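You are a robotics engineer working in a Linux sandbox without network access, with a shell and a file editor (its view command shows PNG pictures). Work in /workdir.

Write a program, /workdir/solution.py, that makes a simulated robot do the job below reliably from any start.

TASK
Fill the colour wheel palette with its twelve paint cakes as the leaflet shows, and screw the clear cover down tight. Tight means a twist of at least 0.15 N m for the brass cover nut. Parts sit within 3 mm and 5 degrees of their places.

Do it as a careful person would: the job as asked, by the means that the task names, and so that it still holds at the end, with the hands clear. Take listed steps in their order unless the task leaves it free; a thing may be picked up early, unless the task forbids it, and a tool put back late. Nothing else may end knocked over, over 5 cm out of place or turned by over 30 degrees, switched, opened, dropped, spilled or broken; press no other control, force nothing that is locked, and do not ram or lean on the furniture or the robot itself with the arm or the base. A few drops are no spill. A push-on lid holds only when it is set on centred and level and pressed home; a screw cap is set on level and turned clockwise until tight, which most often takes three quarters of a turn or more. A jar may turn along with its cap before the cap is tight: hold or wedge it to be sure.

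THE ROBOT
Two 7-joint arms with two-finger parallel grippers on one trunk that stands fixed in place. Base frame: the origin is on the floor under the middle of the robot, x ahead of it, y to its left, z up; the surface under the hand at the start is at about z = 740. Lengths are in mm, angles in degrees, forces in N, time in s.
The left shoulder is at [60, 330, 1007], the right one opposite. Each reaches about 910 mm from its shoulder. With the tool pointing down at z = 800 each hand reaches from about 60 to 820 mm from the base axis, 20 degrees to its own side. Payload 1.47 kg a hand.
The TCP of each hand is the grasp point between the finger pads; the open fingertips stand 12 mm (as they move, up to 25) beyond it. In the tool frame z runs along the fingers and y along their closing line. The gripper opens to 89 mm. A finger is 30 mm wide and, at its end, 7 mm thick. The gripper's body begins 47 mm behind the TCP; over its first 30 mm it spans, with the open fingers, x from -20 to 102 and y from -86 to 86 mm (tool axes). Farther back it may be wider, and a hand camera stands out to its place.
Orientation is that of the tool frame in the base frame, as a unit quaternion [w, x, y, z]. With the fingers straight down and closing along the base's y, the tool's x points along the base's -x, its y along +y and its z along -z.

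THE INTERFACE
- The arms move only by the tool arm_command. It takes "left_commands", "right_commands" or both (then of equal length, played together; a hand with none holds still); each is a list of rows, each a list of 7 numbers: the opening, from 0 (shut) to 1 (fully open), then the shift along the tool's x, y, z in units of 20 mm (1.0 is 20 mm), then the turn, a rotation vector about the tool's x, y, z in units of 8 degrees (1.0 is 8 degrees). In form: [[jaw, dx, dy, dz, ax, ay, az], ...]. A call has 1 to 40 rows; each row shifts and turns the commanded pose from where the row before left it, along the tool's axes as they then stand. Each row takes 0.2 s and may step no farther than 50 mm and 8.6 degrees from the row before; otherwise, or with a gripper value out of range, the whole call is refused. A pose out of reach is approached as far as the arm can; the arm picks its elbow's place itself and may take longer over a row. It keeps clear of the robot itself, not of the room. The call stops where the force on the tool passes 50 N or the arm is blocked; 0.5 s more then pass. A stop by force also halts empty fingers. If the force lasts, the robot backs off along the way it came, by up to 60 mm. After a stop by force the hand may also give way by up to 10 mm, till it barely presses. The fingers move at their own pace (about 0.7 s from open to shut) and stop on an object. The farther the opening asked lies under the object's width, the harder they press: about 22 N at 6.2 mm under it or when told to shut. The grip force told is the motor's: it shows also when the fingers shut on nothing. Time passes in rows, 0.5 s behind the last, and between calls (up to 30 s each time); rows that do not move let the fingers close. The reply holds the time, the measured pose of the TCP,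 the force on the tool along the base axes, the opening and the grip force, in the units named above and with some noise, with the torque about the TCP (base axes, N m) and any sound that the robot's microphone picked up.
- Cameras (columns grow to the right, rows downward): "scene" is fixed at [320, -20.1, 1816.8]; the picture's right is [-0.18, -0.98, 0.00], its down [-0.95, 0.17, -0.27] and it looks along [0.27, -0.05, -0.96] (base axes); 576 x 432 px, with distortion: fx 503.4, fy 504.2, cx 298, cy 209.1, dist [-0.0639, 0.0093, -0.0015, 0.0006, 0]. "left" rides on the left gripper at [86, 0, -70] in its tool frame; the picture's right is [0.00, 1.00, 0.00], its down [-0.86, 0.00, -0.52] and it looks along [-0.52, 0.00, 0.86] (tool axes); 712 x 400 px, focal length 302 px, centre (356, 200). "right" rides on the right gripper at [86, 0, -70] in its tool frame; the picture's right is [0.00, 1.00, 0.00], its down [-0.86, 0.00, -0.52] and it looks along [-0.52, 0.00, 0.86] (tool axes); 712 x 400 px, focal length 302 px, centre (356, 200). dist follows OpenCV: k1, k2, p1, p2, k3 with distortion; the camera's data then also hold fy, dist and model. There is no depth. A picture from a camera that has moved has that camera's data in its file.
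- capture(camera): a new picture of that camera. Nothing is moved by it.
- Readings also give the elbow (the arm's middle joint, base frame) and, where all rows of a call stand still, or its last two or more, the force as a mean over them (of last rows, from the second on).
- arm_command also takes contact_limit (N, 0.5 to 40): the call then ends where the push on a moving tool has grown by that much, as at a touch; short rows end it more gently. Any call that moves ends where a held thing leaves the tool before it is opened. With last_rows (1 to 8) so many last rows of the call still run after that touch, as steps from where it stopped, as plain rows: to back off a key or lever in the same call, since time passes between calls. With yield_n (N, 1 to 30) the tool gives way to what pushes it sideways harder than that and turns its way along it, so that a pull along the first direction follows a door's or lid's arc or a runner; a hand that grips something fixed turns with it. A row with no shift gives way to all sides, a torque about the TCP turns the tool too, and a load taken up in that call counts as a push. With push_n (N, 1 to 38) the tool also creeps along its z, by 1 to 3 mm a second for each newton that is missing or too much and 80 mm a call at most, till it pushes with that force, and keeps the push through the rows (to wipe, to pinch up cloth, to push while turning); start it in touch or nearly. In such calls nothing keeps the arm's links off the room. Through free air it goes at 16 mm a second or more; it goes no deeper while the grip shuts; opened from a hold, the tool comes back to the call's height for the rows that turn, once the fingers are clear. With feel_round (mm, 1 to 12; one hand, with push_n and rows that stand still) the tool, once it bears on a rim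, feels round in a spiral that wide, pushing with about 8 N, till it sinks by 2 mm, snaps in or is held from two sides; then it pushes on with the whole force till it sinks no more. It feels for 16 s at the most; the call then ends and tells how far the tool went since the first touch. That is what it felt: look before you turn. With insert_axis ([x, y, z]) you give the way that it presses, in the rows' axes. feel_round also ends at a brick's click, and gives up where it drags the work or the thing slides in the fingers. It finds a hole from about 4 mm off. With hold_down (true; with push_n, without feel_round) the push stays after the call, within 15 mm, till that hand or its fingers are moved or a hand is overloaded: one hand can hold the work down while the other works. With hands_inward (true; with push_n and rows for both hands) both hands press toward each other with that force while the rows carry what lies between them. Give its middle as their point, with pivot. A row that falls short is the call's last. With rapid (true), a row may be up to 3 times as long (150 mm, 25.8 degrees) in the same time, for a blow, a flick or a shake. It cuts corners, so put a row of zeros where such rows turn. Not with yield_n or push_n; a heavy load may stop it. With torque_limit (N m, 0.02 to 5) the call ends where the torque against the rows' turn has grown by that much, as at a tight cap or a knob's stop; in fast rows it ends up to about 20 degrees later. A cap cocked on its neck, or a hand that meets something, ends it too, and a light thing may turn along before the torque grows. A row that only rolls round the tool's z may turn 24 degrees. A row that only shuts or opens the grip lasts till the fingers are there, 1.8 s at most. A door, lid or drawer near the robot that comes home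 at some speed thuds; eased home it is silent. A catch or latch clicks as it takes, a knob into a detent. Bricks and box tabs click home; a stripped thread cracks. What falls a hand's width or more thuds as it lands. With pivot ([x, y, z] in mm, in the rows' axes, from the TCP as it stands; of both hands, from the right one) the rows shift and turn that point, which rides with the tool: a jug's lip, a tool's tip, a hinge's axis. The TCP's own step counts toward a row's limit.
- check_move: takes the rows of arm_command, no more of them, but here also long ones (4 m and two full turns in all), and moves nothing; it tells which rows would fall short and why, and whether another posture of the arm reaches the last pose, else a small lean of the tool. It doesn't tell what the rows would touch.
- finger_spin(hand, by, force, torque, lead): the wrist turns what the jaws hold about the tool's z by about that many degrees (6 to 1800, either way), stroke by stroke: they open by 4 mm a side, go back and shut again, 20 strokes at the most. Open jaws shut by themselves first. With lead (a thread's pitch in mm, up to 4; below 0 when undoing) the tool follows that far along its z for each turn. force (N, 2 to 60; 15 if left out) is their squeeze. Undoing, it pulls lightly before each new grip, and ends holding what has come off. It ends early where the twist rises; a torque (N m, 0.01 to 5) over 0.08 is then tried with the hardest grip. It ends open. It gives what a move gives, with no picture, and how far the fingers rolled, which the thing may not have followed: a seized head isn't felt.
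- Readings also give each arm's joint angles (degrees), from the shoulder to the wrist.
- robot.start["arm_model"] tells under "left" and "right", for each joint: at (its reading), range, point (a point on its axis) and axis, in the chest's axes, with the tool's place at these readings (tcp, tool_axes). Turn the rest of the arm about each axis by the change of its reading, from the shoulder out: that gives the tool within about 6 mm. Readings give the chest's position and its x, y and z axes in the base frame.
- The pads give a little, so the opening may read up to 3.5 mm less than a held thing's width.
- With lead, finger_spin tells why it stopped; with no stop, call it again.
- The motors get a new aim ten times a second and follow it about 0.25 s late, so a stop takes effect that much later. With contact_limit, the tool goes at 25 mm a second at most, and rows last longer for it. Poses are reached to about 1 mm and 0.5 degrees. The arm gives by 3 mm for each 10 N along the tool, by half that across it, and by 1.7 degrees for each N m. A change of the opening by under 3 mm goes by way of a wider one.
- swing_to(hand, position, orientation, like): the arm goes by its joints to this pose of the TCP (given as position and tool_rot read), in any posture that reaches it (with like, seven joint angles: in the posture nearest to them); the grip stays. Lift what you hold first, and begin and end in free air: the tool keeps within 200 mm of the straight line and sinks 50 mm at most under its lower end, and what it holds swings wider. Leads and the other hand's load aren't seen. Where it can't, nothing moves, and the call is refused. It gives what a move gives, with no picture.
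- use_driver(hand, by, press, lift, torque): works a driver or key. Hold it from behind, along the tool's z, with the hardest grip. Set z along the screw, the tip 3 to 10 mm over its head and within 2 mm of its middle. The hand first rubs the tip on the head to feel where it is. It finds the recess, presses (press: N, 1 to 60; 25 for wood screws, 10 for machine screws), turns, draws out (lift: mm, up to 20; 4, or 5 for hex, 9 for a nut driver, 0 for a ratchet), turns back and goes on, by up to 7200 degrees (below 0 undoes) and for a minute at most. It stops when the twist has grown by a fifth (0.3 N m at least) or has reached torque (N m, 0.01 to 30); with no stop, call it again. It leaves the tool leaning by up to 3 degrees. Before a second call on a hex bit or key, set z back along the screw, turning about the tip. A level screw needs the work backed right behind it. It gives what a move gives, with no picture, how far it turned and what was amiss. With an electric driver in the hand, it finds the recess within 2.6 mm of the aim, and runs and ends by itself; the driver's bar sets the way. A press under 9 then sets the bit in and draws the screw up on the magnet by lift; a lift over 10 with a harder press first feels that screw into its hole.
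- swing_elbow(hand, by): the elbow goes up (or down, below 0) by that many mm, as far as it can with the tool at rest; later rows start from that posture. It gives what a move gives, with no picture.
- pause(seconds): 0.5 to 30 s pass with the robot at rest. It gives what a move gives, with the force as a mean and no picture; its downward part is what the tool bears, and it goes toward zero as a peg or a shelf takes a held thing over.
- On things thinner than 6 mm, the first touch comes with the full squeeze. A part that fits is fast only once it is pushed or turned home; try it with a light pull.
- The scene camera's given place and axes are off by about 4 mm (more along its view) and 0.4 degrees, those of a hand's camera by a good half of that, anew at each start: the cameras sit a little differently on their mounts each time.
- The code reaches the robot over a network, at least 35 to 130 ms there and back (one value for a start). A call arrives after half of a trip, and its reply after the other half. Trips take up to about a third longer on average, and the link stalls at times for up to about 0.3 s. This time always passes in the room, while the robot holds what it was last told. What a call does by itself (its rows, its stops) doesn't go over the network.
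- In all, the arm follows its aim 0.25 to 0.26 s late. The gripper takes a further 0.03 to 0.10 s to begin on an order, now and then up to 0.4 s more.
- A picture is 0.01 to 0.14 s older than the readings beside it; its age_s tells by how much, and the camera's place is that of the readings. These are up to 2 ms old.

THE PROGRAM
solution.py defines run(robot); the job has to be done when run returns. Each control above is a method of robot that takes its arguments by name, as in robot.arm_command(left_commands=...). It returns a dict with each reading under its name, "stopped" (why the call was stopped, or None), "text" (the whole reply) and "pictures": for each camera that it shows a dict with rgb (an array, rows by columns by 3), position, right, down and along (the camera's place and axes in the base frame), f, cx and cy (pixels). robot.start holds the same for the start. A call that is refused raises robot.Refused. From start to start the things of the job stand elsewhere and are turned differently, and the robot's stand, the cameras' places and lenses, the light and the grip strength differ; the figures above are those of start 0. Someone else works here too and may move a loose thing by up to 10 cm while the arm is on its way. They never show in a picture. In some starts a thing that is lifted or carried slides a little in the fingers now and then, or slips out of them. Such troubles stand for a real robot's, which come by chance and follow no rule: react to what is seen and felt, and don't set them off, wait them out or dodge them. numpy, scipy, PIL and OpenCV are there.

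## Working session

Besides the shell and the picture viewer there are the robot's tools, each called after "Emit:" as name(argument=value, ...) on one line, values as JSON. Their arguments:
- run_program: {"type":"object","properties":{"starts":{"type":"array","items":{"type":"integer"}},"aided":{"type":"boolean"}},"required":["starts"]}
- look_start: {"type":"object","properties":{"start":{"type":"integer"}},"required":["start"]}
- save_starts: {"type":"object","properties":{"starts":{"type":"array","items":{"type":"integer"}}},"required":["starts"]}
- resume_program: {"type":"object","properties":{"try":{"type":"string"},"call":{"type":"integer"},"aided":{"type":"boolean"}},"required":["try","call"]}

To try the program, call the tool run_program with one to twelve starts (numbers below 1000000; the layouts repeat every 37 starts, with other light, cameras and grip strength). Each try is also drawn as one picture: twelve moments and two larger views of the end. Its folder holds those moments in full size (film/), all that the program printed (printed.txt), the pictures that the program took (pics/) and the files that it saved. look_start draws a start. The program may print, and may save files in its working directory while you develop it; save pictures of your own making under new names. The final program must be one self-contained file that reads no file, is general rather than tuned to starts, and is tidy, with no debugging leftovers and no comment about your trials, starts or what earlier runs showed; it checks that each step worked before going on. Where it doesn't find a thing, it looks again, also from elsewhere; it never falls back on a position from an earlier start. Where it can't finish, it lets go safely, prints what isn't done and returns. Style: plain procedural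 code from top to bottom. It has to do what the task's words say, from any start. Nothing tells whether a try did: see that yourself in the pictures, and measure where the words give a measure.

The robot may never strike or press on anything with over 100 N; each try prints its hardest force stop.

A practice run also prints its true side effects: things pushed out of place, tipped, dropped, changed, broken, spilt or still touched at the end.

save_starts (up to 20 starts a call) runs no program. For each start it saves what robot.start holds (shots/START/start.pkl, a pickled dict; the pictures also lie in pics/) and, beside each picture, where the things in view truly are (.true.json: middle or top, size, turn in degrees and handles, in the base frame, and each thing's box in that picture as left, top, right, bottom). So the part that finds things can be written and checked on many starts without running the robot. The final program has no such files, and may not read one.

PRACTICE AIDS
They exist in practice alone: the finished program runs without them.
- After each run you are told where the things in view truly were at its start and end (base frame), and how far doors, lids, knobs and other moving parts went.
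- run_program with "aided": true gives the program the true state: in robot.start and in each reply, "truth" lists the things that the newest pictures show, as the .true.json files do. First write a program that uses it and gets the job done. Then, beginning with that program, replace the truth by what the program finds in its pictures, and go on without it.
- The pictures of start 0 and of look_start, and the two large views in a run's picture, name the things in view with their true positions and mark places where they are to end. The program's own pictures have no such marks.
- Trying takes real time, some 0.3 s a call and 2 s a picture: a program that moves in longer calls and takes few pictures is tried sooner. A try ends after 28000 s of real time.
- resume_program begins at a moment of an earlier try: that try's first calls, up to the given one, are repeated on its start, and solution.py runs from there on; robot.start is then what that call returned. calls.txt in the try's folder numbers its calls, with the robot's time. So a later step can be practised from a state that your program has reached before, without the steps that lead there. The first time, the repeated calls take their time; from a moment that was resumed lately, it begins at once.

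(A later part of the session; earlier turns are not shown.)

Emit:
run_program(starts=[1,25], aided=true)

```text
start 1: the program ran to its end; ended at 118 s after 74 calls; force stops 0; side effects: none; picture: runs/010_start1/film.png
truly, at the start (base frame, mm): colour wheel palette middle [386.0, -86.0, 776.0], turned -179.0 degrees; yellow paint cake middle [760.0, 203.0, 759.0], turned -164.0 degrees; orange paint cake middle [795.0, 140.0, 753.0], turned 91.0 degrees; red paint cake middle [662.0, 29.0, 759.0], turned -12.0 degrees; pink paint cake middle [739.0, -17.0, 759.0], turned 177.0 degrees; purple paint cake middle [598.0, 161.0, 759.0], turned 131.0 degrees; blue paint cake middle [600.0, 7.0, 759.0], turned 22.0 degrees; teal paint cake middle [598.0, 223.0, 759.0], turned -170.0 degrees; green paint cake middle [655.0, 106.0, 759.0], turned 178.0 degrees; brown paint cake middle [717.0, 273.0, 750.0], turned -34.0 degrees; black paint cake middle [358.0, 250.0, 750.0], turned 77.0 degrees; grey paint cake middle [427.0, 53.0, 753.0], turned 93.0 degrees; white paint cake middle [505.0, 142.0, 759.0], turned 19.0 degrees; clear palette cover middle [638.0, -383.0, 758.0], turned 76.0 degrees; brass cover nut middle [714.0, -95.0, 756.0], turned 125.0 degrees; paint project board middle [610.0, -115.0, 744.0], turned -90.0 degrees
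truly, at the end (base frame, mm): colour wheel palette middle [386.0, -86.0, 776.0], turned -179.0 degrees; yellow paint cake middle [760.0, 203.0, 759.0], turned -164.0 degrees; orange paint cake middle [795.0, 140.0, 753.0], turned 91.0 degrees; red paint cake middle [662.0, 29.0, 759.0], turned -12.0 degrees; pink paint cake middle [739.0, -17.0, 759.0], turned 177.0 degrees; purple paint cake middle [598.0, 161.0, 759.0], turned 131.0 degrees; blue paint cake middle [600.0, 7.0, 759.0], turned 22.0 degrees; teal paint cake middle [598.0, 223.0, 759.0], turned -170.0 degrees; green paint cake middle [655.0, 106.0, 759.0], turned 178.0 degrees; brown paint cake middle [717.0, 273.0, 750.0], turned -34.0 degrees; black paint cake middle [358.0, 250.0, 750.0], turned 77.0 degrees; grey paint cake middle [427.0, 53.0, 753.0], turned 93.0 degrees; white paint cake middle [505.0, 142.0, 759.0], turned 19.0 degrees; clear palette cover middle [638.0, -383.0, 758.0], turned 76.0 degrees; brass cover nut middle [714.0, -95.0, 756.0], turned 125.0 degrees; paint project board middle [610.0, -115.0, 744.0], turned -90.0 degrees
posture right black [358. 250. 811.] [416. 120. 864.] -53 [175. -73. -89.  95. -73.  89.  95.] 
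short black right [358. 250. 775.] -53
posture right white [505. 142. 820.] [474. 105. 862.] -57 [175. -76. -89.  87. -76.  91.  20.]

start 25: the program ran to its end; ended at 124 s after 69 calls; force stops 0; side effects: none; picture: runs/010_start25/film.png
truly, at the start (base frame, mm): colour wheel palette middle [570.0, -165.0, 780.0], turned -90.0 degrees; yellow paint cake middle [550.0, 172.0, 759.0], turned -21.0 degrees; orange paint cake middle [439.0, 62.0, 754.0], turned 98.0 degrees; red paint cake middle [706.0, -143.0, 759.0], turned -39.0 degrees; pink paint cake middle [688.0, 25.0, 759.0], turned -61.0 degrees; purple paint cake middle [620.0, -21.0, 759.0], turned 78.0 degrees; blue paint cake middle [736.0, 111.0, 759.0], turned 169.0 degrees; teal paint cake middle [758.0, -49.0, 759.0], turned 83.0 degrees; green paint cake middle [597.0, 143.0, 759.0], turned -54.0 degrees; brown paint cake middle [690.0, 147.0, 759.0], turned -84.0 degrees; black paint cake middle [419.0, 156.0, 753.0], turned 88.0 degrees; grey paint cake middle [422.0, 10.0, 753.0], turned -91.0 degrees; white paint cake middle [375.0, -105.0, 750.0], turned 133.0 degrees; clear palette cover middle [585.0, -452.0, 758.0], turned 78.0 degrees; brass cover nut middle [385.0, -157.0, 747.0], turned 97.0 degrees; paint project board middle [610.0, -165.0, 744.0], turned -90.0 degrees
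truly, at the end (base frame, mm): colour wheel palette middle [570.0, -165.0, 780.0], turned -90.0 degrees; red paint cake middle [706.0, -143.0, 759.0], turned -39.0 degrees; pink paint cake middle [688.0, 25.0, 759.0], turned -61.0 degrees; purple paint cake middle [620.0, -21.0, 759.0], turned 78.0 degrees; blue paint cake middle [736.0, 111.0, 759.0], turned 169.0 degrees; teal paint cake middle [758.0, -49.0, 759.0], turned 83.0 degrees; brown paint cake middle [690.0, 147.0, 759.0], turned -84.0 degrees; grey paint cake middle [422.0, 10.0, 753.0], turned -91.0 degrees; white paint cake middle [375.0, -105.0, 750.0], turned 133.0 degrees; clear palette cover middle [585.0, -452.0, 758.0], turned 78.0 degrees; brass cover nut middle [385.0, -157.0, 747.0], turned 97.0 degrees; paint project board middle [610.0, -165.0, 744.0], turned -90.0 degrees; colour wheel leaflet middle [885.0, -165.0, 873.0], turned -90.0 degrees
```

```bash
cd /workdir; ls; ls src dev runs; cat src/a_head.py src/b_move.py
```

```text
dev
pics
runs
shots
solution.py
src
start0
truth.py
dev:
base.py
chk.py
gather.py
geo.py
leaf.py
leaf2.py
mont.py
v0.py
v1.py
v2.py
v3.py

runs:
002_start1
004_start0
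005_start0
006_start0
007_start0
008_start0
009_start0
010_start1
010_start25

src:
a_head.py
b_move.py
c_view.py
f_plan.py
"""Fill the colour wheel palette as the leaflet shows and screw its cover down.

The hand cameras find everything by fitting the known shapes to edges. The right hand fills
the wells and fits cover and nut. Cakes that are out of its reach, lean or lie on their side
are first stood upright on a free spot. Lengths are in mm, angles in degrees.
"""
from types import SimpleNamespace as Record

import cv2
import numpy as np
from scipy import ndimage, optimize, signal
from scipy.spatial.transform import Rotation

# The leaflet's order, clockwise from the yellow dot; steps 2 to 5 take three cakes each.
CAKES = ["yellow", "orange", "red", "pink", "purple", "blue",
         "teal", "green", "brown", "black", "grey", "white"]
DOTS = {0: "yellow", 2: "red", 5: "blue"}

# Radius and half height of the round parts.
CAKE, NUT, KNOB = (13.0, 10.0), (14.0, 7.0), (17.0, 9.5)
COVER_RADIUS, COVER_PLATE = 96.0, 3.0
# The palette; heights count from the top of its disc.
DISC_RADIUS, DISC_THICK = 98.7, 8.4
WELL_CIRCLE, WELL_INNER, WELL_OUTER, WELL_HEIGHT = 75.0, 13.45, 16.65, 7.9
DOT_CIRCLE, DOT_RADIUS = 46.8, 7.0
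HUB_RADIUS, HUB_HEIGHT, STUD_HEIGHT = 15.8, 22.3, 53.6
# The work place. The leaflet leans back from just behind the board.
TABLE, BOARD_TOP, BOARD_HALF = 740.0, 749.0, np.array([160.0, 340.0])
LEAFLET_GAP, LEAFLET_LEAN = 12.0, 0.58
AREA = (250.0, 900.0, -640.0, 500.0)

# The robot.
SHOULDER = {"left": np.array([60.0, 330.0, 1007.0]), "right": np.array([60.0, -330.0, 1007.0])}
PARK = {"left": np.array([350.0, 310.0, 1000.0]), "right": np.array([380.0, -400.0, 1000.0])}
OTHER = {"left": "right", "right": "left"}
FULL_GAP, TIP, TRAVEL, REACH = 89.0, 25.0, 862.0, 628.0
CAMERA_PLACE = np.array([86.0, 0.0, -70.0])
CAMERA_AXES = np.array([[0, 1, 0], [-0.8551, 0, -0.5186], [-0.5186, 0, 0.8551]]).T
UP = np.array([0.0, 0.0, 1.0])
FLIP = np.diag([1.0, -1.0, -1.0])


class GiveUp(Exception):
    """The job can't be carried on."""


# ---------------------------------------------------------------- geometry

def unit(v):
    return v / np.maximum(np.linalg.norm(v, axis=-1, keepdims=True), 1e-9)


def length(v):
    return np.linalg.norm(v, axis=-1)


def wrap(angle):
    return (angle + 180.0) % 360.0 - 180.0


def turn(vector):
    return Rotation.from_rotvec(vector, degrees=True).as_matrix()


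def level(angle):
    """The level unit vector with this compass angle."""
    a = np.radians(angle)
    return np.stack([np.cos(a), np.sin(a), 0 * a], axis=-1)


def compass(v):
    return np.degrees(np.arctan2(v[1], v[0]))


def angle_between(a, b):
    return np.degrees(np.arccos(np.clip(a @ b, -1, 1)))


def frame_about(axis, towards):
    """Axes with z along axis and x as near to towards as can be."""
    y = np.cross(axis, towards)
    y = unit(y if length(y) > 1e-6 else np.cross(axis, [0.6, 0.8, 0.0]))
    return np.column_stack([np.cross(y, axis), y, axis])


def tool(heading, tilt=0.0):
    """Fingers down, the camera's side towards heading and raised by tilt."""
    return turn(heading * UP) @ turn([0, -tilt, 0]) @ FLIP


def heading_of(rot):
    m = rot @ FLIP
    return np.degrees(np.arctan2(m[1, 0] - m[0, 1], m[0, 0] + m[1, 1]))


def wrist_roll(hand, place, rot):
    """How far the wrist is rolled from the middle of its range."""
    return wrap(heading_of(rot) - compass(place - SHOULDER[hand]))


def stretch(hand, place, rot):
    """Distance from shoulder to wrist that this tool pose needs."""
    v = place - 247.0 * rot[:, 2] - SHOULDER[hand]
    along = v @ rot[:, 2]
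    return np.hypot(along, np.sqrt(np.maximum((v * v).sum(-1) - along ** 2, 0)) - 76.0)


def reachable(hand, place, rot):
    return 190.0 < stretch(hand, place, rot) < REACH and abs(wrist_roll(hand, place, rot)) < 162.0


# ---------------------------------------------------------------- moving

def measured(w, hand):
    q = w.reply[hand + "_tool_rot"]
    rot = Rotation.from_quat([q[1], q[2], q[3], q[0]]).as_matrix()
    return np.array(w.reply[hand + "_position"], float), rot


def gap(w, hand):
    return w.reply[hand + "_finger_gap"]


def send(w, hand, rows, **options):
    """Play rows. True if they all ran; if not, the aim is set to where the tool is."""
    for i in range(0, len(rows), 40):
        w.reply = w.robot.arm_command(**{hand + "_commands": rows[i:i + 40]}, **options)
        if w.reply["stopped"]:
            w.aim[hand] = measured(w, hand)
            return False
    return True


def rows_along(w, hand, poses, step):
    """Rows through the poses. The wrist rolls the way that keeps it within its range."""
    place, rot = w.aim[hand]
    joint = w.reply[hand + "_joint angles"][6] * (1 if hand == "left" else -1)
    guess = compass(place - SHOULDER[hand]) + joint
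    heading = guess + wrap(heading_of(rot) - guess)
    rows = []
    for goal, goal_rot in poses:
        start, start_heading = place, heading
        heading = compass(goal - SHOULDER[hand]) + wrist_roll(hand, goal, goal_rot)
        if angle_between(rot[:, 0], goal_rot[:, 0]) < 8 and length(goal - start) < 100:
            heading = start_heading + wrap(heading - start_heading)
        lean = turn(-start_heading * UP) @ rot
        swing = Rotation.from_matrix(turn(-heading * UP) @ goal_rot @ lean.T).as_rotvec(degrees=True)
        count = max(length(goal - start) / step, np.hypot(heading - start_heading, length(swing)) / 7.5)
        count = max(1, int(np.ceil(count)))
        for t in np.arange(1, count + 1) / count:
            p = start + t * (goal - start)
            r = turn((start_heading + t * (heading - start_heading)) * UP) @ turn(t * swing) @ lean
            spin = Rotation.from_matrix(rot.T @ r).as_rotvec(degrees=True)
            rows.append([w.jaw[hand], *(rot.T @ (p - place) / 20).tolist(), *(spin / 8).tolist()])
            place, rot = p, r
    return rows


def follow(w, hand, poses, step=40.0, **options):
    """Move through the poses. True if the tool got to the last one."""
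    if not send(w, hand, rows_along(w, hand, poses, step), **options):
        return False
    place, rot = measured(w, hand)
    goal, goal_rot = poses[-1]
    missed = np.degrees(Rotation.from_matrix(rot.T @ goal_rot).magnitude())
    arrived = length(place - goal) < 8.0 and missed < 2.5
    w.aim[hand] = (goal, goal_rot) if arrived else (place, rot)
    return arrived


def shift(w, hand, by, step=20.0, **options):
    place, rot = w.aim[hand]
    return follow(w, hand, [(place + by, rot)], step, **options)


def home_in(w, hand, goal, within, tries=4):
    """Small moves until the measured tool stands at goal, in spite of the arm's play."""
    for _ in range(tries):
        error = goal - measured(w, hand)[0]
        if length(error[:2]) < within and abs(error[2]) < 1.2:
            break
        shift(w, hand, 0.7 * error)


def set_gap(w, hand, opening):
    w.jaw[hand] = opening / FULL_GAP
    send(w, hand, [[w.jaw[hand], 0, 0, 0, 0, 0, 0]] * 2)


def raised(place, height):
    return np.array([place[0], place[1], max(place[2], height)])


def travel(w, hand, goal, rot):
    """Take the empty hand up, across and down to a pose; the other hand makes way."""
    if length(w.aim[OTHER[hand]][0] - PARK[OTHER[hand]]) > 30 and goal is not PARK[hand]:
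        travel(w, OTHER[hand], PARK[OTHER[hand]], tool(0))
    start, start_rot = w.aim[hand]
    poses = [(raised(start, TRAVEL), start_rot)]
    swings = abs(wrist_roll(hand, goal, rot) - wrist_roll(hand, start, start_rot)) > 15
    if swings or length(goal - start) > 150:
        for place, r in ((start, start_rot), (goal, rot)):
            place = raised(place, TRAVEL)
            away = place - SHOULDER[hand]
            place[:2] -= unit(away[:2]) * max(0.0, length(away[:2]) - 660.0)
            place[0] = min(place[0], w.leaflet_foot - 95.0)
            poses.append((place, r))
    poses += [(raised(goal, TRAVEL), rot), (goal, rot)]
    poses = [p for p, q in zip(poses, [w.aim[hand]] + poses)
             if length(p[0] - q[0]) > 0.5 or np.abs(p[1] - q[1]).max() > 0.005]
    if not poses or follow(w, hand, poses):
        return True
    return change_posture(w, hand, goal, rot)


def change_posture(w, hand, goal, rot):
    """After a move that fell short: swing by the joints to above the pose and come down on it."""
    shift(w, hand, raised(w.aim[hand][0], 930.0) - w.aim[hand][0])
    above = goal - rot[:, 2] * max(0.0, 930.0 - goal[2])
    x, y, z, s = Rotation.from_matrix(rot).as_quat().tolist()
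    side = 1 if hand == "left" else -1
    like = [-side * compass(goal - SHOULDER[hand]), 25, 0, 95, 0, 60, side * wrist_roll(hand, goal, rot)]
    try:
        w.reply = w.robot.swing_to(hand=hand, position=above.tolist(), orientation=[s, x, y, z],
                                   like=[float(a) for a in like])
    except w.robot.Refused:
        return False
    w.aim[hand] = measured(w, hand)
    return follow(w, hand, [(goal, rot)])
```

```bash
cd /workdir; cat src/c_view.py src/f_plan.py dev/gather.py
```

```text
# ---------------------------------------------------------------- pictures

def look(w, hand):
    """A picture from the hand at rest, with the pose it was taken from."""
    w.reply = w.robot.pause(seconds=0.5)
    picture = w.robot.capture(camera=hand)["pictures"][hand]
    return make_view(w, hand, picture, measured(w, hand)[0], gap(w, hand))


def make_view(w, hand, picture, place, opening):
    axes = np.column_stack([picture["right"], picture["down"], picture["along"]])
    rot = Rotation.from_matrix(axes @ CAMERA_AXES.T).as_matrix()
    rgb = np.asarray(picture["rgb"], np.float32)
    view = Record(hand=hand, place=place, rot=rot, rgb=rgb, light=(rgb / 255) ** 2.2, f=picture["f"],
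                  middle=np.array([picture["cx"], picture["cy"]]) - 0.5)
    mount_camera(view, w.mount[hand])
    view.free = np.ones(rgb.shape[:2], np.uint8)
    tip = np.interp(opening, [0, 26, 53, 70, 89], [24.5, 25, 22.5, 18.5, 12])
    for thick, front in ((9, 1), (17, -17), (38, -40)):
        for side in (-1, 1):
            box = [[x, side * (opening / 2 + y), z] for x in (-17, 17) for y in (-1.5, thick)
                   for z in (tip + front, -55)]
            corners = project(view, place + np.array(box) @ rot.T)
            cv2.fillConvexPoly(view.free, cv2.convexHull(corners.round().astype(np.int32)), 0)
    view.free = cv2.erode(view.free, np.ones((7, 7), np.uint8), borderValue=0)
    return view


def mount_camera(view, mount):
    """Place the camera; mount is its shift and turn from where it should sit on the hand."""
    axes = view.rot @ CAMERA_AXES
    view.eye = view.place + view.rot @ CAMERA_PLACE + axes @ mount[:3]
    view.axes = axes @ turn(mount[3:])


def project(view, points):
    q = (points - view.eye) @ view.axes
    return view.middle + view.f * q[..., :2] / np.maximum(q[..., 2:], 1.0)


def sample(image, pixels, how=cv2.INTER_LINEAR):
    grid = np.asarray(pixels, np.float32).reshape(-1, pixels.shape[-2], 2)
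    values = cv2.remap(image, np.clip(grid, -50, 2000), None, how)
    return values.reshape(pixels.shape[:-1] + image.shape[2:])


def in_sight(view, pixels):
    return sample(view.free, pixels, cv2.INTER_NEAREST) > 0


def on_plane(view, pixel, height):
    ray = view.axes @ np.append((pixel - view.middle) / view.f, 1.0)
    return view.eye + ray * (height - view.eye[2]) / ray[2]


def view_from(w, hand, eye, heading, tilt):
    """Bring the hand's camera to eye and look."""
    rot = tool(heading, tilt)
    w.jaw[hand] = 1.0
    travel(w, hand, np.array(eye, float) - rot @ CAMERA_PLACE, rot)
    return look(w, hand)


# ---------------------------------------------------------------- planning

def size_of(name):
    return NUT if name == "nut" else KNOB if name == "cover" else CAKE


def board_inset(w, points):
    """How far points lie inside the board's outline; below 0 outside it."""
    local = np.abs((points[..., :2] - w.board.centre) @ w.board.rot) - BOARD_HALF
    return -(length(np.maximum(local, 0)) + np.minimum(local.max(-1), 0))


def ground(w, points, margin=0.0):
    return np.where(board_inset(w, points) > -margin, BOARD_TOP, TABLE)


def from_column(points, centre, radius, top):
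    """Distance from points to an upright column."""
    d = np.stack([length(points[..., :2] - centre[:2]) - radius, points[..., 2] - top], -1)
    return length(np.maximum(d, 0)) + np.minimum(d.max(-1), 0)


def room(w, points, but):
    """Distance from points to the nearest thing other than the named one."""
    local = (points - w.palette.centre) @ w.palette.rot
    d = np.minimum(from_column(local, np.zeros(3), DISC_RADIUS, 0.0),
                   from_column(local, np.zeros(3), HUB_RADIUS, HUB_HEIGHT))
    d = np.minimum(d, from_column(local, np.zeros(3), 3.0, STUD_HEIGHT))
    near = np.abs(length(local[..., :2]) - WELL_CIRCLE) - WELL_OUTER
    d = np.minimum(d, np.maximum(near, local[..., 2] - WELL_HEIGHT))
    for name, thing in w.things.items():
        if name != but:
            radius, half = size_of(name)
            leaning = thing.axis[2] < 0.98
            d = np.minimum(d, from_column(points, thing.centre, radius + 3 * leaning,
                                          thing.centre[2] + half + 5 * leaning))
            if name == "cover":
                d = np.minimum(d, from_column(points, thing.centre, COVER_RADIUS, thing.centre[2] - 5))
    side = w.board.centre[1] + BOARD_HALF[1]
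    for name, thing in w.things.items():
        if thing.centre[0] > w.leaflet_foot and thing.centre[1] > w.board.centre[1]:
            side = min(side, thing.centre[1] - 45.0)
    before = 0.86 * (w.leaflet_foot + LEAFLET_LEAN * (points[..., 2] - TABLE) - points[..., 0])
    return np.minimum(d, np.maximum(before, points[..., 1] - side))


def hand_points(opening):
    """Points on the fingers, and on the rest of the hand, in the tool's axes."""
    fingers = [[x, side * (opening / 2 + y), z] for side in (-1, 1) for x in (-15, -5, 5, 15)
               for y, z in ((0, TIP), (7, TIP), (7, TIP - 9), (14, TIP - 20), (16, TIP - 34))]
    body = [[x, side * y, z] for side in (-1, 1) for x in (-20, 20)
            for y, z in ((opening / 2 + 32, -22), (opening / 2 + 44, -47), (35, -47), (0, -47))]
    body += [[x, y, z] for x, z in ((60, -47), (104, -47), (112, -95)) for y in (-26, 0, 26)]
    body += [[r * np.cos(a), r * np.sin(a), z] for a in np.arange(8) * np.pi / 4
             for r, z in ((40, -80), (45, -130), (55, -190), (60, -250))]
    return np.array(fingers, float), np.array(body, float)


def hand_cost(w, hand, place, rot, opening, but):
    """Cost of a tool pose: strain on the arm, and too little room round the hand."""
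    fingers, body = (place + p @ rot.T for p in hand_points(opening))
    clear = min(room(w, fingers, but).min(), room(w, body, but).min() - 4,
                (body[:, 2] - ground(w, body, 5)).min() - 4)
    cost = 1.5 * max(0.0, 12.0 - clear) + 25.0 * max(0.0, 2.0 - clear)
    cost += max(0.0, abs(wrist_roll(hand, place, rot)) - 110.0) * 0.12
    span = stretch(hand, place, rot)
    return cost + max(0.0, span - 600.0) * 0.1 + max(0.0, 290.0 - span) * 0.1


def lean_in_hand(axis, rot):
    """Angle of a thing's axis about the closing line; above 0 if its top faces the camera's side."""
    return np.degrees(np.arctan2(axis @ rot[:, 0], -axis @ rot[:, 2]))


def grasp_rotations(axis):
    """Tool orientations that close across the axis."""
    rotations = []
    if abs(axis[2]) > 0.96:
        down = -axis * np.sign(axis[2])
        rotations += [frame_about(down, level(a)) for a in range(0, 360, 10)]
    downs = [-UP] + [np.sin(np.radians(t)) * level(a) - np.cos(np.radians(t)) * UP
                     for t in (8, 16, 24, 32) for a in range(0, 360, 15)]
    for down in downs:
        if abs(down @ axis) < 0.995:
            rotations += [frame_about(down, axis), frame_about(down, -axis)]
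    return rotations


def plan_grasp(w, name, hands=("right", "left")):
    """The best way to take a cake or the nut, or None. It is final if it needs no second grasp."""
    thing, (radius, half) = w.things[name], size_of(name)
    opening = 2 * radius + 18.0
    tips = np.array([[x, y * s, TIP] for x in (-15, 0, 15) for y in (radius, opening / 2 + 7) for s in (-1, 1)])
    best = None
    for rot in grasp_rotations(thing.axis):
        lean = lean_in_hand(thing.axis, rot)
        straight = abs(lean) < 1.0
        depth = (TIP - 3.0 if name == "nut" else TIP) if straight else TIP - 6.5
        place = thing.centre - rot @ [-4.0 if lean > 50 else 0.0, 0.0, depth]
        points = place + tips @ rot.T
        short = max(0.0, (ground(w, points, 3) + 2.2 - points[:, 2]).max() / -rot[2, 2])
        place = place - short * rot[:, 2]
        cost = 0.25 * angle_between(rot[:, 2], -UP) + 0.5 * short + 8.0 * max(0.0, depth + short - TIP)
        cost += 0.4 * abs(np.degrees(np.arcsin(rot[2, 1])))
        cost += 0.2 * min(max(0.0, lean - 65.0), 28.0) + 0.2 * min(max(0.0, -15.0 - lean), 35.0)
        cost += 20.0 * (not -48.0 < lean < 93.0)
        for hand in hands:
            final = straight and hand == "right"
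            total = cost + (0.0 if final else 20.0)
            if (best is None or total < best.cost) and reachable(hand, place, rot) \
                    and reachable(hand, place - 60 * rot[:, 2], rot):
                total += hand_cost(w, hand, place, rot, opening, name)
                total += 0.01 * abs(wrist_roll(hand, place, rot) - wrist_roll(hand, *w.aim[hand]))
                if best is None or total < best.cost:
                    best = Record(cost=total, hand=hand, place=place, rot=rot, opening=opening, final=final)
    return best


import pickle, time
LOG=[]
_look=look
def look(w,hand):
    w.reply = w.robot.pause(seconds=0.5)
    r=w.robot.capture(camera=hand); picture=r["pictures"][hand]
    LOG.append(dict(tag=w.tag,hand=hand,pic=picture,place=measured(w,hand)[0],gap=gap(w,hand),truth=r['truth'],J=w.reply[hand+'_joint angles'],elbow=w.reply[hand+'_elbow'],aim=w.aim[hand]))
    for t in r['truth']: w.T[t['name']]=t
    return make_view(w, hand, picture, measured(w, hand)[0], gap(w, hand))
def run(robot):
    w=Record(robot=robot,reply=robot.start,aim={},jaw={'left':1.0,'right':1.0},mount={h:np.zeros(6) for h in OTHER},leaflet_foot=780.,things={},T={t['name']:t for t in robot.start['truth']})
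    for h in OTHER: w.aim[h]=measured(w,h)
    w.tag='survey'
    for hand,x,y,tilt in [('left',470,220,15),('left',600,220,31),('left',720,220,31),('right',470,-330,15),('right',660,-330,31),('right',720,-50,31),('right',600,-50,31),('right',470,-50,15)]:
        view_from(w,hand,[x,y,1070],0,tilt)
    T=w.T
    b=T.get('paint project board',{'centre':[660,-90,0],'yaw':-90})
    w.board=Record(centre=np.array(b['centre'][:2],float),rot=turn((b['yaw']+90)*UP)[:2,:2]); w.leaflet_foot=w.board.centre[0]+160+LEAFLET_GAP
    c=np.array(T['colour wheel palette']['centre'])-[0,0,22.6]
    w.palette=Record(centre=c,rot=np.eye(3))
    for n,t in T.items():
        k=n.split()[0] if 'cake' in n else 'nut' if 'nut' in n else 'cover' if 'cover' in n else None
        if k:
            p=np.array(t['centre'],float); g=np.array([board_inset(w,p-d)-board_inset(w,p+d) for d in np.eye(3)]); g=unit(g) if length(g)>0 else level(0)
            a=np.radians(t['tilt']); w.things[k]=Record(centre=p,axis=np.cos(a)*UP+np.sin(a)*g)
    w.tag='calib'
    bear=compass(c-SHOULDER['right'])
    for roll,tilt in ((-135,-5),(-45,25),(45,25),(135,-5)):
        rot=tool(bear+roll,tilt); view_from(w,'right',c-215*rot@CAMERA_AXES[:,2],bear+roll,tilt)
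    w.tag='cover'
    travel(w,'right',w.things['cover'].centre+[0,0,62],tool(-60)); look(w,'right')
    names=[n for n,t in w.things.items() if n in('grey','black','white','brown','nut','yellow') or t.axis[2]<.99]
    t0=time.time(); G=[(n,plan_grasp(w,n)) for n in names]
    for n,g in sorted(G,key=lambda q:q[1] is None or q[1].hand=='left'):
        if g is None: print('no grasp',n,w.things[n].centre); continue
        w.tag=n; w.jaw[g.hand]=0.75
        if g.cost>60: print('costly',n,round(g.cost))
        if not travel(w,g.hand,g.place-g.rot[:,2]*36,g.rot): print('short',n,g.hand,g.place.round(),round(wrist_roll(g.hand,g.place,g.rot)))
        look(w,g.hand)
    w.tag='calib'
    bear=compass(c-SHOULDER['left'])
    for roll,tilt in ((0,45),(-150,-22)):
        rot=tool(bear+roll,tilt); view_from(w,'left',c-250*rot@CAMERA_AXES[:,2],bear+roll,tilt)
    pickle.dump(dict(log=LOG,T=T),open('log.pkl','wb'))
_cp=change_posture
def change_posture(w,hand,goal,rot):
    print('posture',hand,w.tag,goal.round(),measured(w,hand)[0].round(),round(wrist_roll(hand,goal,rot)),np.round(w.reply[hand+'_joint angles']),(w.reply['stopped'] or '')[:60])
    return _cp(w,hand,goal,rot)
```

```bash
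cd /workdir; cat runs/010_start1/printed.txt | head -40; cat runs/010_start25/printed.txt | head -20; python -c "
import pickle,numpy as np
for s in (1,25):
    d=pickle.load(open(f'runs/010_start{s}/log.pkl','rb'))
    for e in d['log']:
        print(s,e['tag'],e['hand'],e['place'].round(),np.round(e['J']),np.round(e['elbow']))
"; cat dev/v3.py; cat dev/v1.py | head -120
```

```text
posture right black [358. 250. 811.] [416. 120. 864.] -53 [175. -73. -89.  95. -73.  89.  95.] 
short black right [358. 250. 775.] -53
posture right white [505. 142. 820.] [474. 105. 862.] -57 [175. -76. -89.  87. -76.  91.  20.] 
1 survey left [406. 220. 980.] [  7. -33.  12. 149.   2.  50.  17.] [ -59.  333. 1283.]
1 survey left [562. 221. 966.] [ -3.  -8.  16. 138. -14.  20.  25.] [  71.  317. 1304.]
1 survey left [682. 221. 965.] [ -4.  14.  15. 112. -21.  25.  27.] [ 179.  325. 1276.]
1 survey right [ 405. -330.  983.] [  9. -38.  -8. 151.  -7.  51.   5.] [ -76. -358. 1271.]
1 survey right [ 623. -330.  968.] [ 11.   1. -11. 128.   1.  20.  -0.] [ 116. -330. 1297.]
1 survey right [682. -50. 966.] [ 30.  24.  -4.  96. -22.  34.  42.] [ 209. -252. 1256.]
1 survey right [562. -50. 966.] [ 36.   5.  -4. 120. -31.  31.  56.] [ 126. -288. 1294.]
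1 survey right [406. -50. 982.] [ 46. -13.  -2. 132. -14.  51.  51.] [  52. -344. 1306.]
1 calib right [ 380. -121.  865.] [ 33. -10.  -2. 146.   6.  40. 125.] [  61. -331. 1305.]
1 calib right [361. -82. 868.] [ 41. -13.   4. 154. -40.  30.  87.] [  45. -339. 1304.]
1 calib right [ 383. -110.  868.] [ 91. -32. -70. 155. -20.  25. -44.] [ 111. -470. 1267.]
1 calib right [350. -81. 866.] [116. -31. -72. 144. -44.  52. -97.] [ 163. -430. 1265.]
1 cover right [ 638. -382.  820.] [ 146.  -36. -145.   99.  -25.   53.   71.] [ 247. -422. 1216.]
1 black right [418. 119. 880.] [176. -66. -93.  94. -66.  85.  93.] [ 333. -300. 1122.]
1 grey right [423.  52. 808.] [162. -84. -87. 108. -83.  91. -89.] [ 353. -369. 1041.]
1 white right [505. 141. 820.] [46. 44.  0. 78. -0. 58. 57.] [ 227. -157. 1188.]
1 nut right [713. -97. 816.] [24. 56. -8. 57.  7. 67. 57.] [ 314. -225. 1128.]
1 yellow left [752. 205. 815.] [  4.  51.  11.  70. -12.  53.  17.] [ 322.  303. 1150.]
1 orange left [777. 140. 804.] [ 12.  50.   5.  78. -20.  30.  30.] [ 314.  272. 1152.]
1 brown left [716. 273. 810.] [ -3.  47.  12.  75. -10.  59.  10.] [ 309.  333. 1167.]
1 calib left [344. -30. 887.] [  53.   -2.   -0.  137.  176.   -0. -176.] [  84.  295. 1304.]
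1 calib left [298. -51. 870.] [  71.   -4.  -10.  144.  -34.   26. -112.] [  83.  299. 1300.]
25 survey left [406. 219. 979.] [ -1. -34.  19. 148.   9.  50.  12.] [ -62.  309. 1277.]
25 survey left [561. 218. 965.] [-14.  -8.  27. 138. -10.  20.  23.] [  71.  307. 1306.]
25 survey left [682. 219. 965.] [-14.  15.  26. 112. -27.  26.  31.] [ 187.  340. 1280.]
25 survey right [ 405. -332.  981.] [ 24. -40. -22. 151. -19.  53.  15.] [ -68. -406. 1261.]
25 survey right [ 620. -331.  964.] [ 32.   1. -32. 130.   1.  19.  -1.] [ 118. -331. 1300.]
25 survey right [681. -49. 965.] [ 48.  26. -25.  97.  -7.  32.  34.] [ 192. -217. 1250.]
25 survey right [561. -50. 967.] [ 62.   6. -30. 121. -27.  30.  54.] [ 118. -275. 1292.]
25 survey right [402. -48. 979.] [ 70. -14. -24. 132. -21.  52.  57.] [  71. -362. 1305.]
25 calib right [ 553. -198.  867.] [ 51.  16. -39. 119.  20.  46. 117.] [ 163. -256. 1281.]
25 calib right [ 548. -154.  872.] [ 59.  10. -35. 129. -28.  30.  75.] [ 132. -264. 1288.]
25 calib right [ 559. -187.  870.] [ 17.   9.  -6. 128.  40.  33. -83.] [ 156. -307. 1288.]
25 calib right [ 538. -148.  869.] [  25.   13.   -3.  119.   -4.   45. -128.] [ 163. -282. 1282.]
25 cover right [ 584. -454.  820.] [ 20.  29. -37. 110.  23.  48.  31.] [ 237. -297. 1242.]
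25 black right [415. 157. 805.] [  47.   36.    8.   94.   -6.   50. -122.] [ 199. -169. 1214.]
25 white right [ 374. -104.  811.] [ 46.   1. -10. 146.   0.  34.  75.] [ 104. -296. 1301.]
25 nut right [ 385. -157.  806.] [ 42.  -2. -14. 150.  -1.  32.  68.] [  98. -309. 1301.]
25 yellow left [552. 170. 818.] [ -9.  23.  28. 116. -16.  44.  19.] [ 223.  325. 1260.]
25 orange left [433.  73. 808.] [ -14.   10.   46.  145.    3.   14. -122.] [ 154.  314. 1287.]
25 brown left [689. 146. 821.] [  5.  46.  16.  75. -14.  60.  14.] [ 305.  293. 1175.]
25 grey left [396.   8. 802.] [  4.  14.  42. 138. -65.  29. -78.] [ 166.  286. 1283.]
25 calib left [ 520. -116.  890.] [ 43.  23.   3. 124.   9. -12.  -8.] [ 176.  217. 1255.]
25 calib left [ 479. -142.  873.] [  13.   35.   46.  101.  -55.   47. -107.] [ 244.  248. 1223.]
exec(open('dev/v1.py').read().split("g=g0.copy()")[0])
def proj(cam,P,he):
    o,M=cam
    o=o+M@he[:3]; M=M@Rot.from_rotvec(np.radians(he[3:6])).as_matrix()
    q=(P-o)@M;q=q[...,:2]/q[...,2:]
    return q*(1+he[9]/100*(q**2).sum(-1,keepdims=True))*302.3*(1+he[6]/100)+[355.5+he[7],199.5+he[8]]
def gn(f,x,prior,x0,sc,n=4):
    for _ in range(n):
        r=f(x);J=np.array([(f(x+np.eye(len(x))[k]*1e-3)-r)/1e-3 for k in range(len(x))]).T
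        w=1/(1+(r/sc)**2)
        x=x-np.linalg.solve(J.T@(J*w[:,None])+np.diag(prior**2),J.T@(w*r)+prior**2*(x-x0))
    return x,f(x)
for free,ex in (([],.5),([],1),([],2.2)):
    imgs=[((e["pic"]["rgb"].astype(np.float32)+2)/128)**ex*6/ex for e in L]
    g=g0.copy();he=np.zeros(10)
    pr=np.r_[np.full(21,.05),np.full(4,1e3)]
    for k in free: pr[15+k]=.05
    for it,w in enumerate([6,6,4,4,3,2,2,1.5,1.5,1.5]):
        P,T,K=model(g);obs=[]
        for j,(im,cam) in enumerate(zip(imgs,cams)):
            uv=proj(cam,P,he);t=proj(cam,P+.1*T,he)-uv;t/=np.linalg.norm(t,axis=1)[:,None];n=np.c_[-t[:,1],t[:,0]]
            out=proj(cam,P+.1*np.cross(T,[0,0,1]),he)-uv; n*=np.sign((out*n).sum(1))[:,None]
            s,ok=edges(im,uv,n,w,np.array([0,1,-1,1,0])[K])
            ok&=(uv[:,0]>5)&(uv[:,0]<707)&(uv[:,1]>5)&(uv[:,1]<395)&~((uv[:,1]>250)&(abs(uv[:,0]-356)>110))
            if it<2: ok&=(K==0)|(K==3)
            obs.append((np.where(ok)[0],(uv+n*s[:,None])[ok],n[ok]))
        def res(x):
            P,_,_=model(x[:15])
            return np.concatenate([((proj(c,P[i],x[15:])-q)*n).sum(1) for c,(i,q,n) in zip(cams,obs)])
        x,r=gn(res,np.r_[g,he],pr,np.r_[g0,np.zeros(10)],max(.3,w/6));g=x[:15];he=x[15:]
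    k=np.concatenate([K[i] for i,_,_ in obs])
    print(free,g.round(2),'\n    ',he,'med',np.array([np.median(abs(r[k==j])) for j in range(5)]),len(r))
W=[]
for j in (8,11):
    im=cv2.resize(L[j]['pic']['rgb'],None,fx=3,fy=3,interpolation=cv2.INTER_CUBIC)
    for u in proj(cams[j],model(g)[0],he): cv2.circle(im,tuple(((u+.5)*3-.5).round().astype(int).tolist()),2,(255,0,255),-1)
    W.append(im[:900,570:1570])
cv2.imwrite('/tmp/a.png',cv2.resize(np.hstack(W),None,fx=.75,fy=.75,interpolation=cv2.INTER_AREA)[...,::-1])
from v0 import *
mode=sys.argv[1]
names='x y z yaw tx ty Rd Rw ri ro hr rdot Rdot hub_r hub_h'.split()
g0=np.array([522,-143,757,1,0,0,99,76,13.6,16.8,9,6.5,47,15,24.])
def model(g):
    x,y,z,yaw,tx,ty,Rd,Rw,ri,ro,hr,rdot,Rdot,hub_r,hub_h=g
    P=[];T=[];K=[]
    def circ(c,r,n,k):
        a=np.arange(n)*2*np.pi/n
        P.append(np.array(c)+r*np.c_[np.cos(a),np.sin(a),0*a]);T.append(np.c_[-np.sin(a),np.cos(a),0*a]);K.extend([k]*n)
    circ([0,0,0],Rd,120,0)
    for i in range(12):
        a=np.radians(-30*i);c=[Rw*np.cos(a),Rw*np.sin(a),hr]
        circ(c,ri,20,1);circ(c,ro,20,2)
    for i in (0,2,5):
        a=np.radians(-30*i);circ([Rdot*np.cos(a),Rdot*np.sin(a),0.1],rdot,24,3)
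    circ([0,0,hub_h],hub_r,30,4)
    R=Rot.from_euler('zxy',[yaw,tx,ty],degrees=True).as_matrix()
    return np.vstack(P)@R.T+[x,y,z],np.vstack(T)@R.T,np.array(K)
imgs=[np.sqrt(e['pic']['rgb'].astype(np.float32)+4) for e in L]
cams=[camp(e,mode) for e in L]
def edges(img,uv,n,w,pol):
    s=np.arange(-w-1,w+1.01,.25)
    t=np.c_[-n[:,1],n[:,0]]
    prof=0
    for o in (-1,0,1):
        p=uv[:,None]+n[:,None]*s[None,:,None]+o*t[:,None]
        prof=prof+cv2.remap(img,p[...,0].astype(np.float32),p[...,1].astype(np.float32),cv2.INTER_CUBIC)/3
    d=(prof[:,4:]-prof[:,:-4]);s=s[2:-2]
    m=np.linalg.norm(d,axis=2)
    m=np.where(pol[:,None]*d.sum(2)<0,0,m)
    i=np.clip(m.argmax(1),1,len(s)-2);k=np.arange(len(uv))
    a,b,c=m[k,i-1],m[k,i],m[k,i+1]
    ok=(b>a)&(b>c)&(b>0.35)
    return s[i]+.25*.5*(a-c)/np.minimum(a-2*b+c,-1e-6),ok
g=g0.copy();he=np.zeros(8);he[7]=-0.5
N=len(L);dv=np.zeros((N,3))
for it,w in enumerate([6,6,4,4,3,2,2,1.5,1.5,1.5]):
    P,T,K=model(g);obs=[]
    for j,(im,cam) in enumerate(zip(imgs,cams)):
        uv=proj(cam,P+dv[j],he);t=proj(cam,P+dv[j]+.1*T,he)-uv;t/=np.linalg.norm(t,axis=1)[:,None];n=np.c_[-t[:,1],t[:,0]]
        out=proj(cam,P+dv[j]+.1*np.cross(T,[0,0,1]),he)-uv; n*=np.sign((out*n).sum(1))[:,None]
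        s,ok=edges(im,uv,n,w,np.array([0,1,-1,1,0])[K])
        ok&=(uv[:,0]>5)&(uv[:,0]<707)&(uv[:,1]>5)&(uv[:,1]<395)&~((uv[:,1]>250)&(abs(uv[:,0]-356)>110))
        if it<2: ok&=(K==0)|(K==3)
        obs.append((np.where(ok)[0],(uv+n*s[:,None])[ok],n[ok]))
    pv=len(sys.argv)>2 and it>5
    def res(x):
        P,_,_=model(x[:15]);he_=x[15:23];d=x[23:].reshape(-1,3)
        r=[((proj(c,P[i]+d[j],he_)-q)*n).sum(1) for j,(c,(i,q,n)) in enumerate(zip(cams,obs))]
        return np.concatenate(r+[(x[:15]-g0)*.05,he_[:6]*.05,[he_[6]*100,(he_[7]+.5)*100],d.ravel()*(.5 if pv else 100)])
    o=least_squares(res,np.r_[g,he,dv.ravel()],loss='cauchy',f_scale=max(.3,w/6));g=o.x[:15];he=o.x[15:23];dv=o.x[23:].reshape(-1,3)
print(dict(zip(names,g.round(2).tolist())),he,'med',np.median(abs(o.fun)),len(o.fun))
if pv: print(dv.T)
W=[]
for j in (8,11):
    im=cv2.resize(L[j]['pic']['rgb'],None,fx=3,fy=3,interpolation=cv2.INTER_CUBIC)
    for u in proj(cams[j],model(g)[0]+dv[j],he): cv2.circle(im,tuple(((u+.5)*3-.5).round().astype(int).tolist()),1,(255,0,255),-1)
    W.append(im[:900,570:1570])
cv2.imwrite('/tmp/a.png',cv2.resize(np.hstack(W),None,fx=.75,fy=.75,interpolation=cv2.INTER_AREA)[...,::-1])
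```

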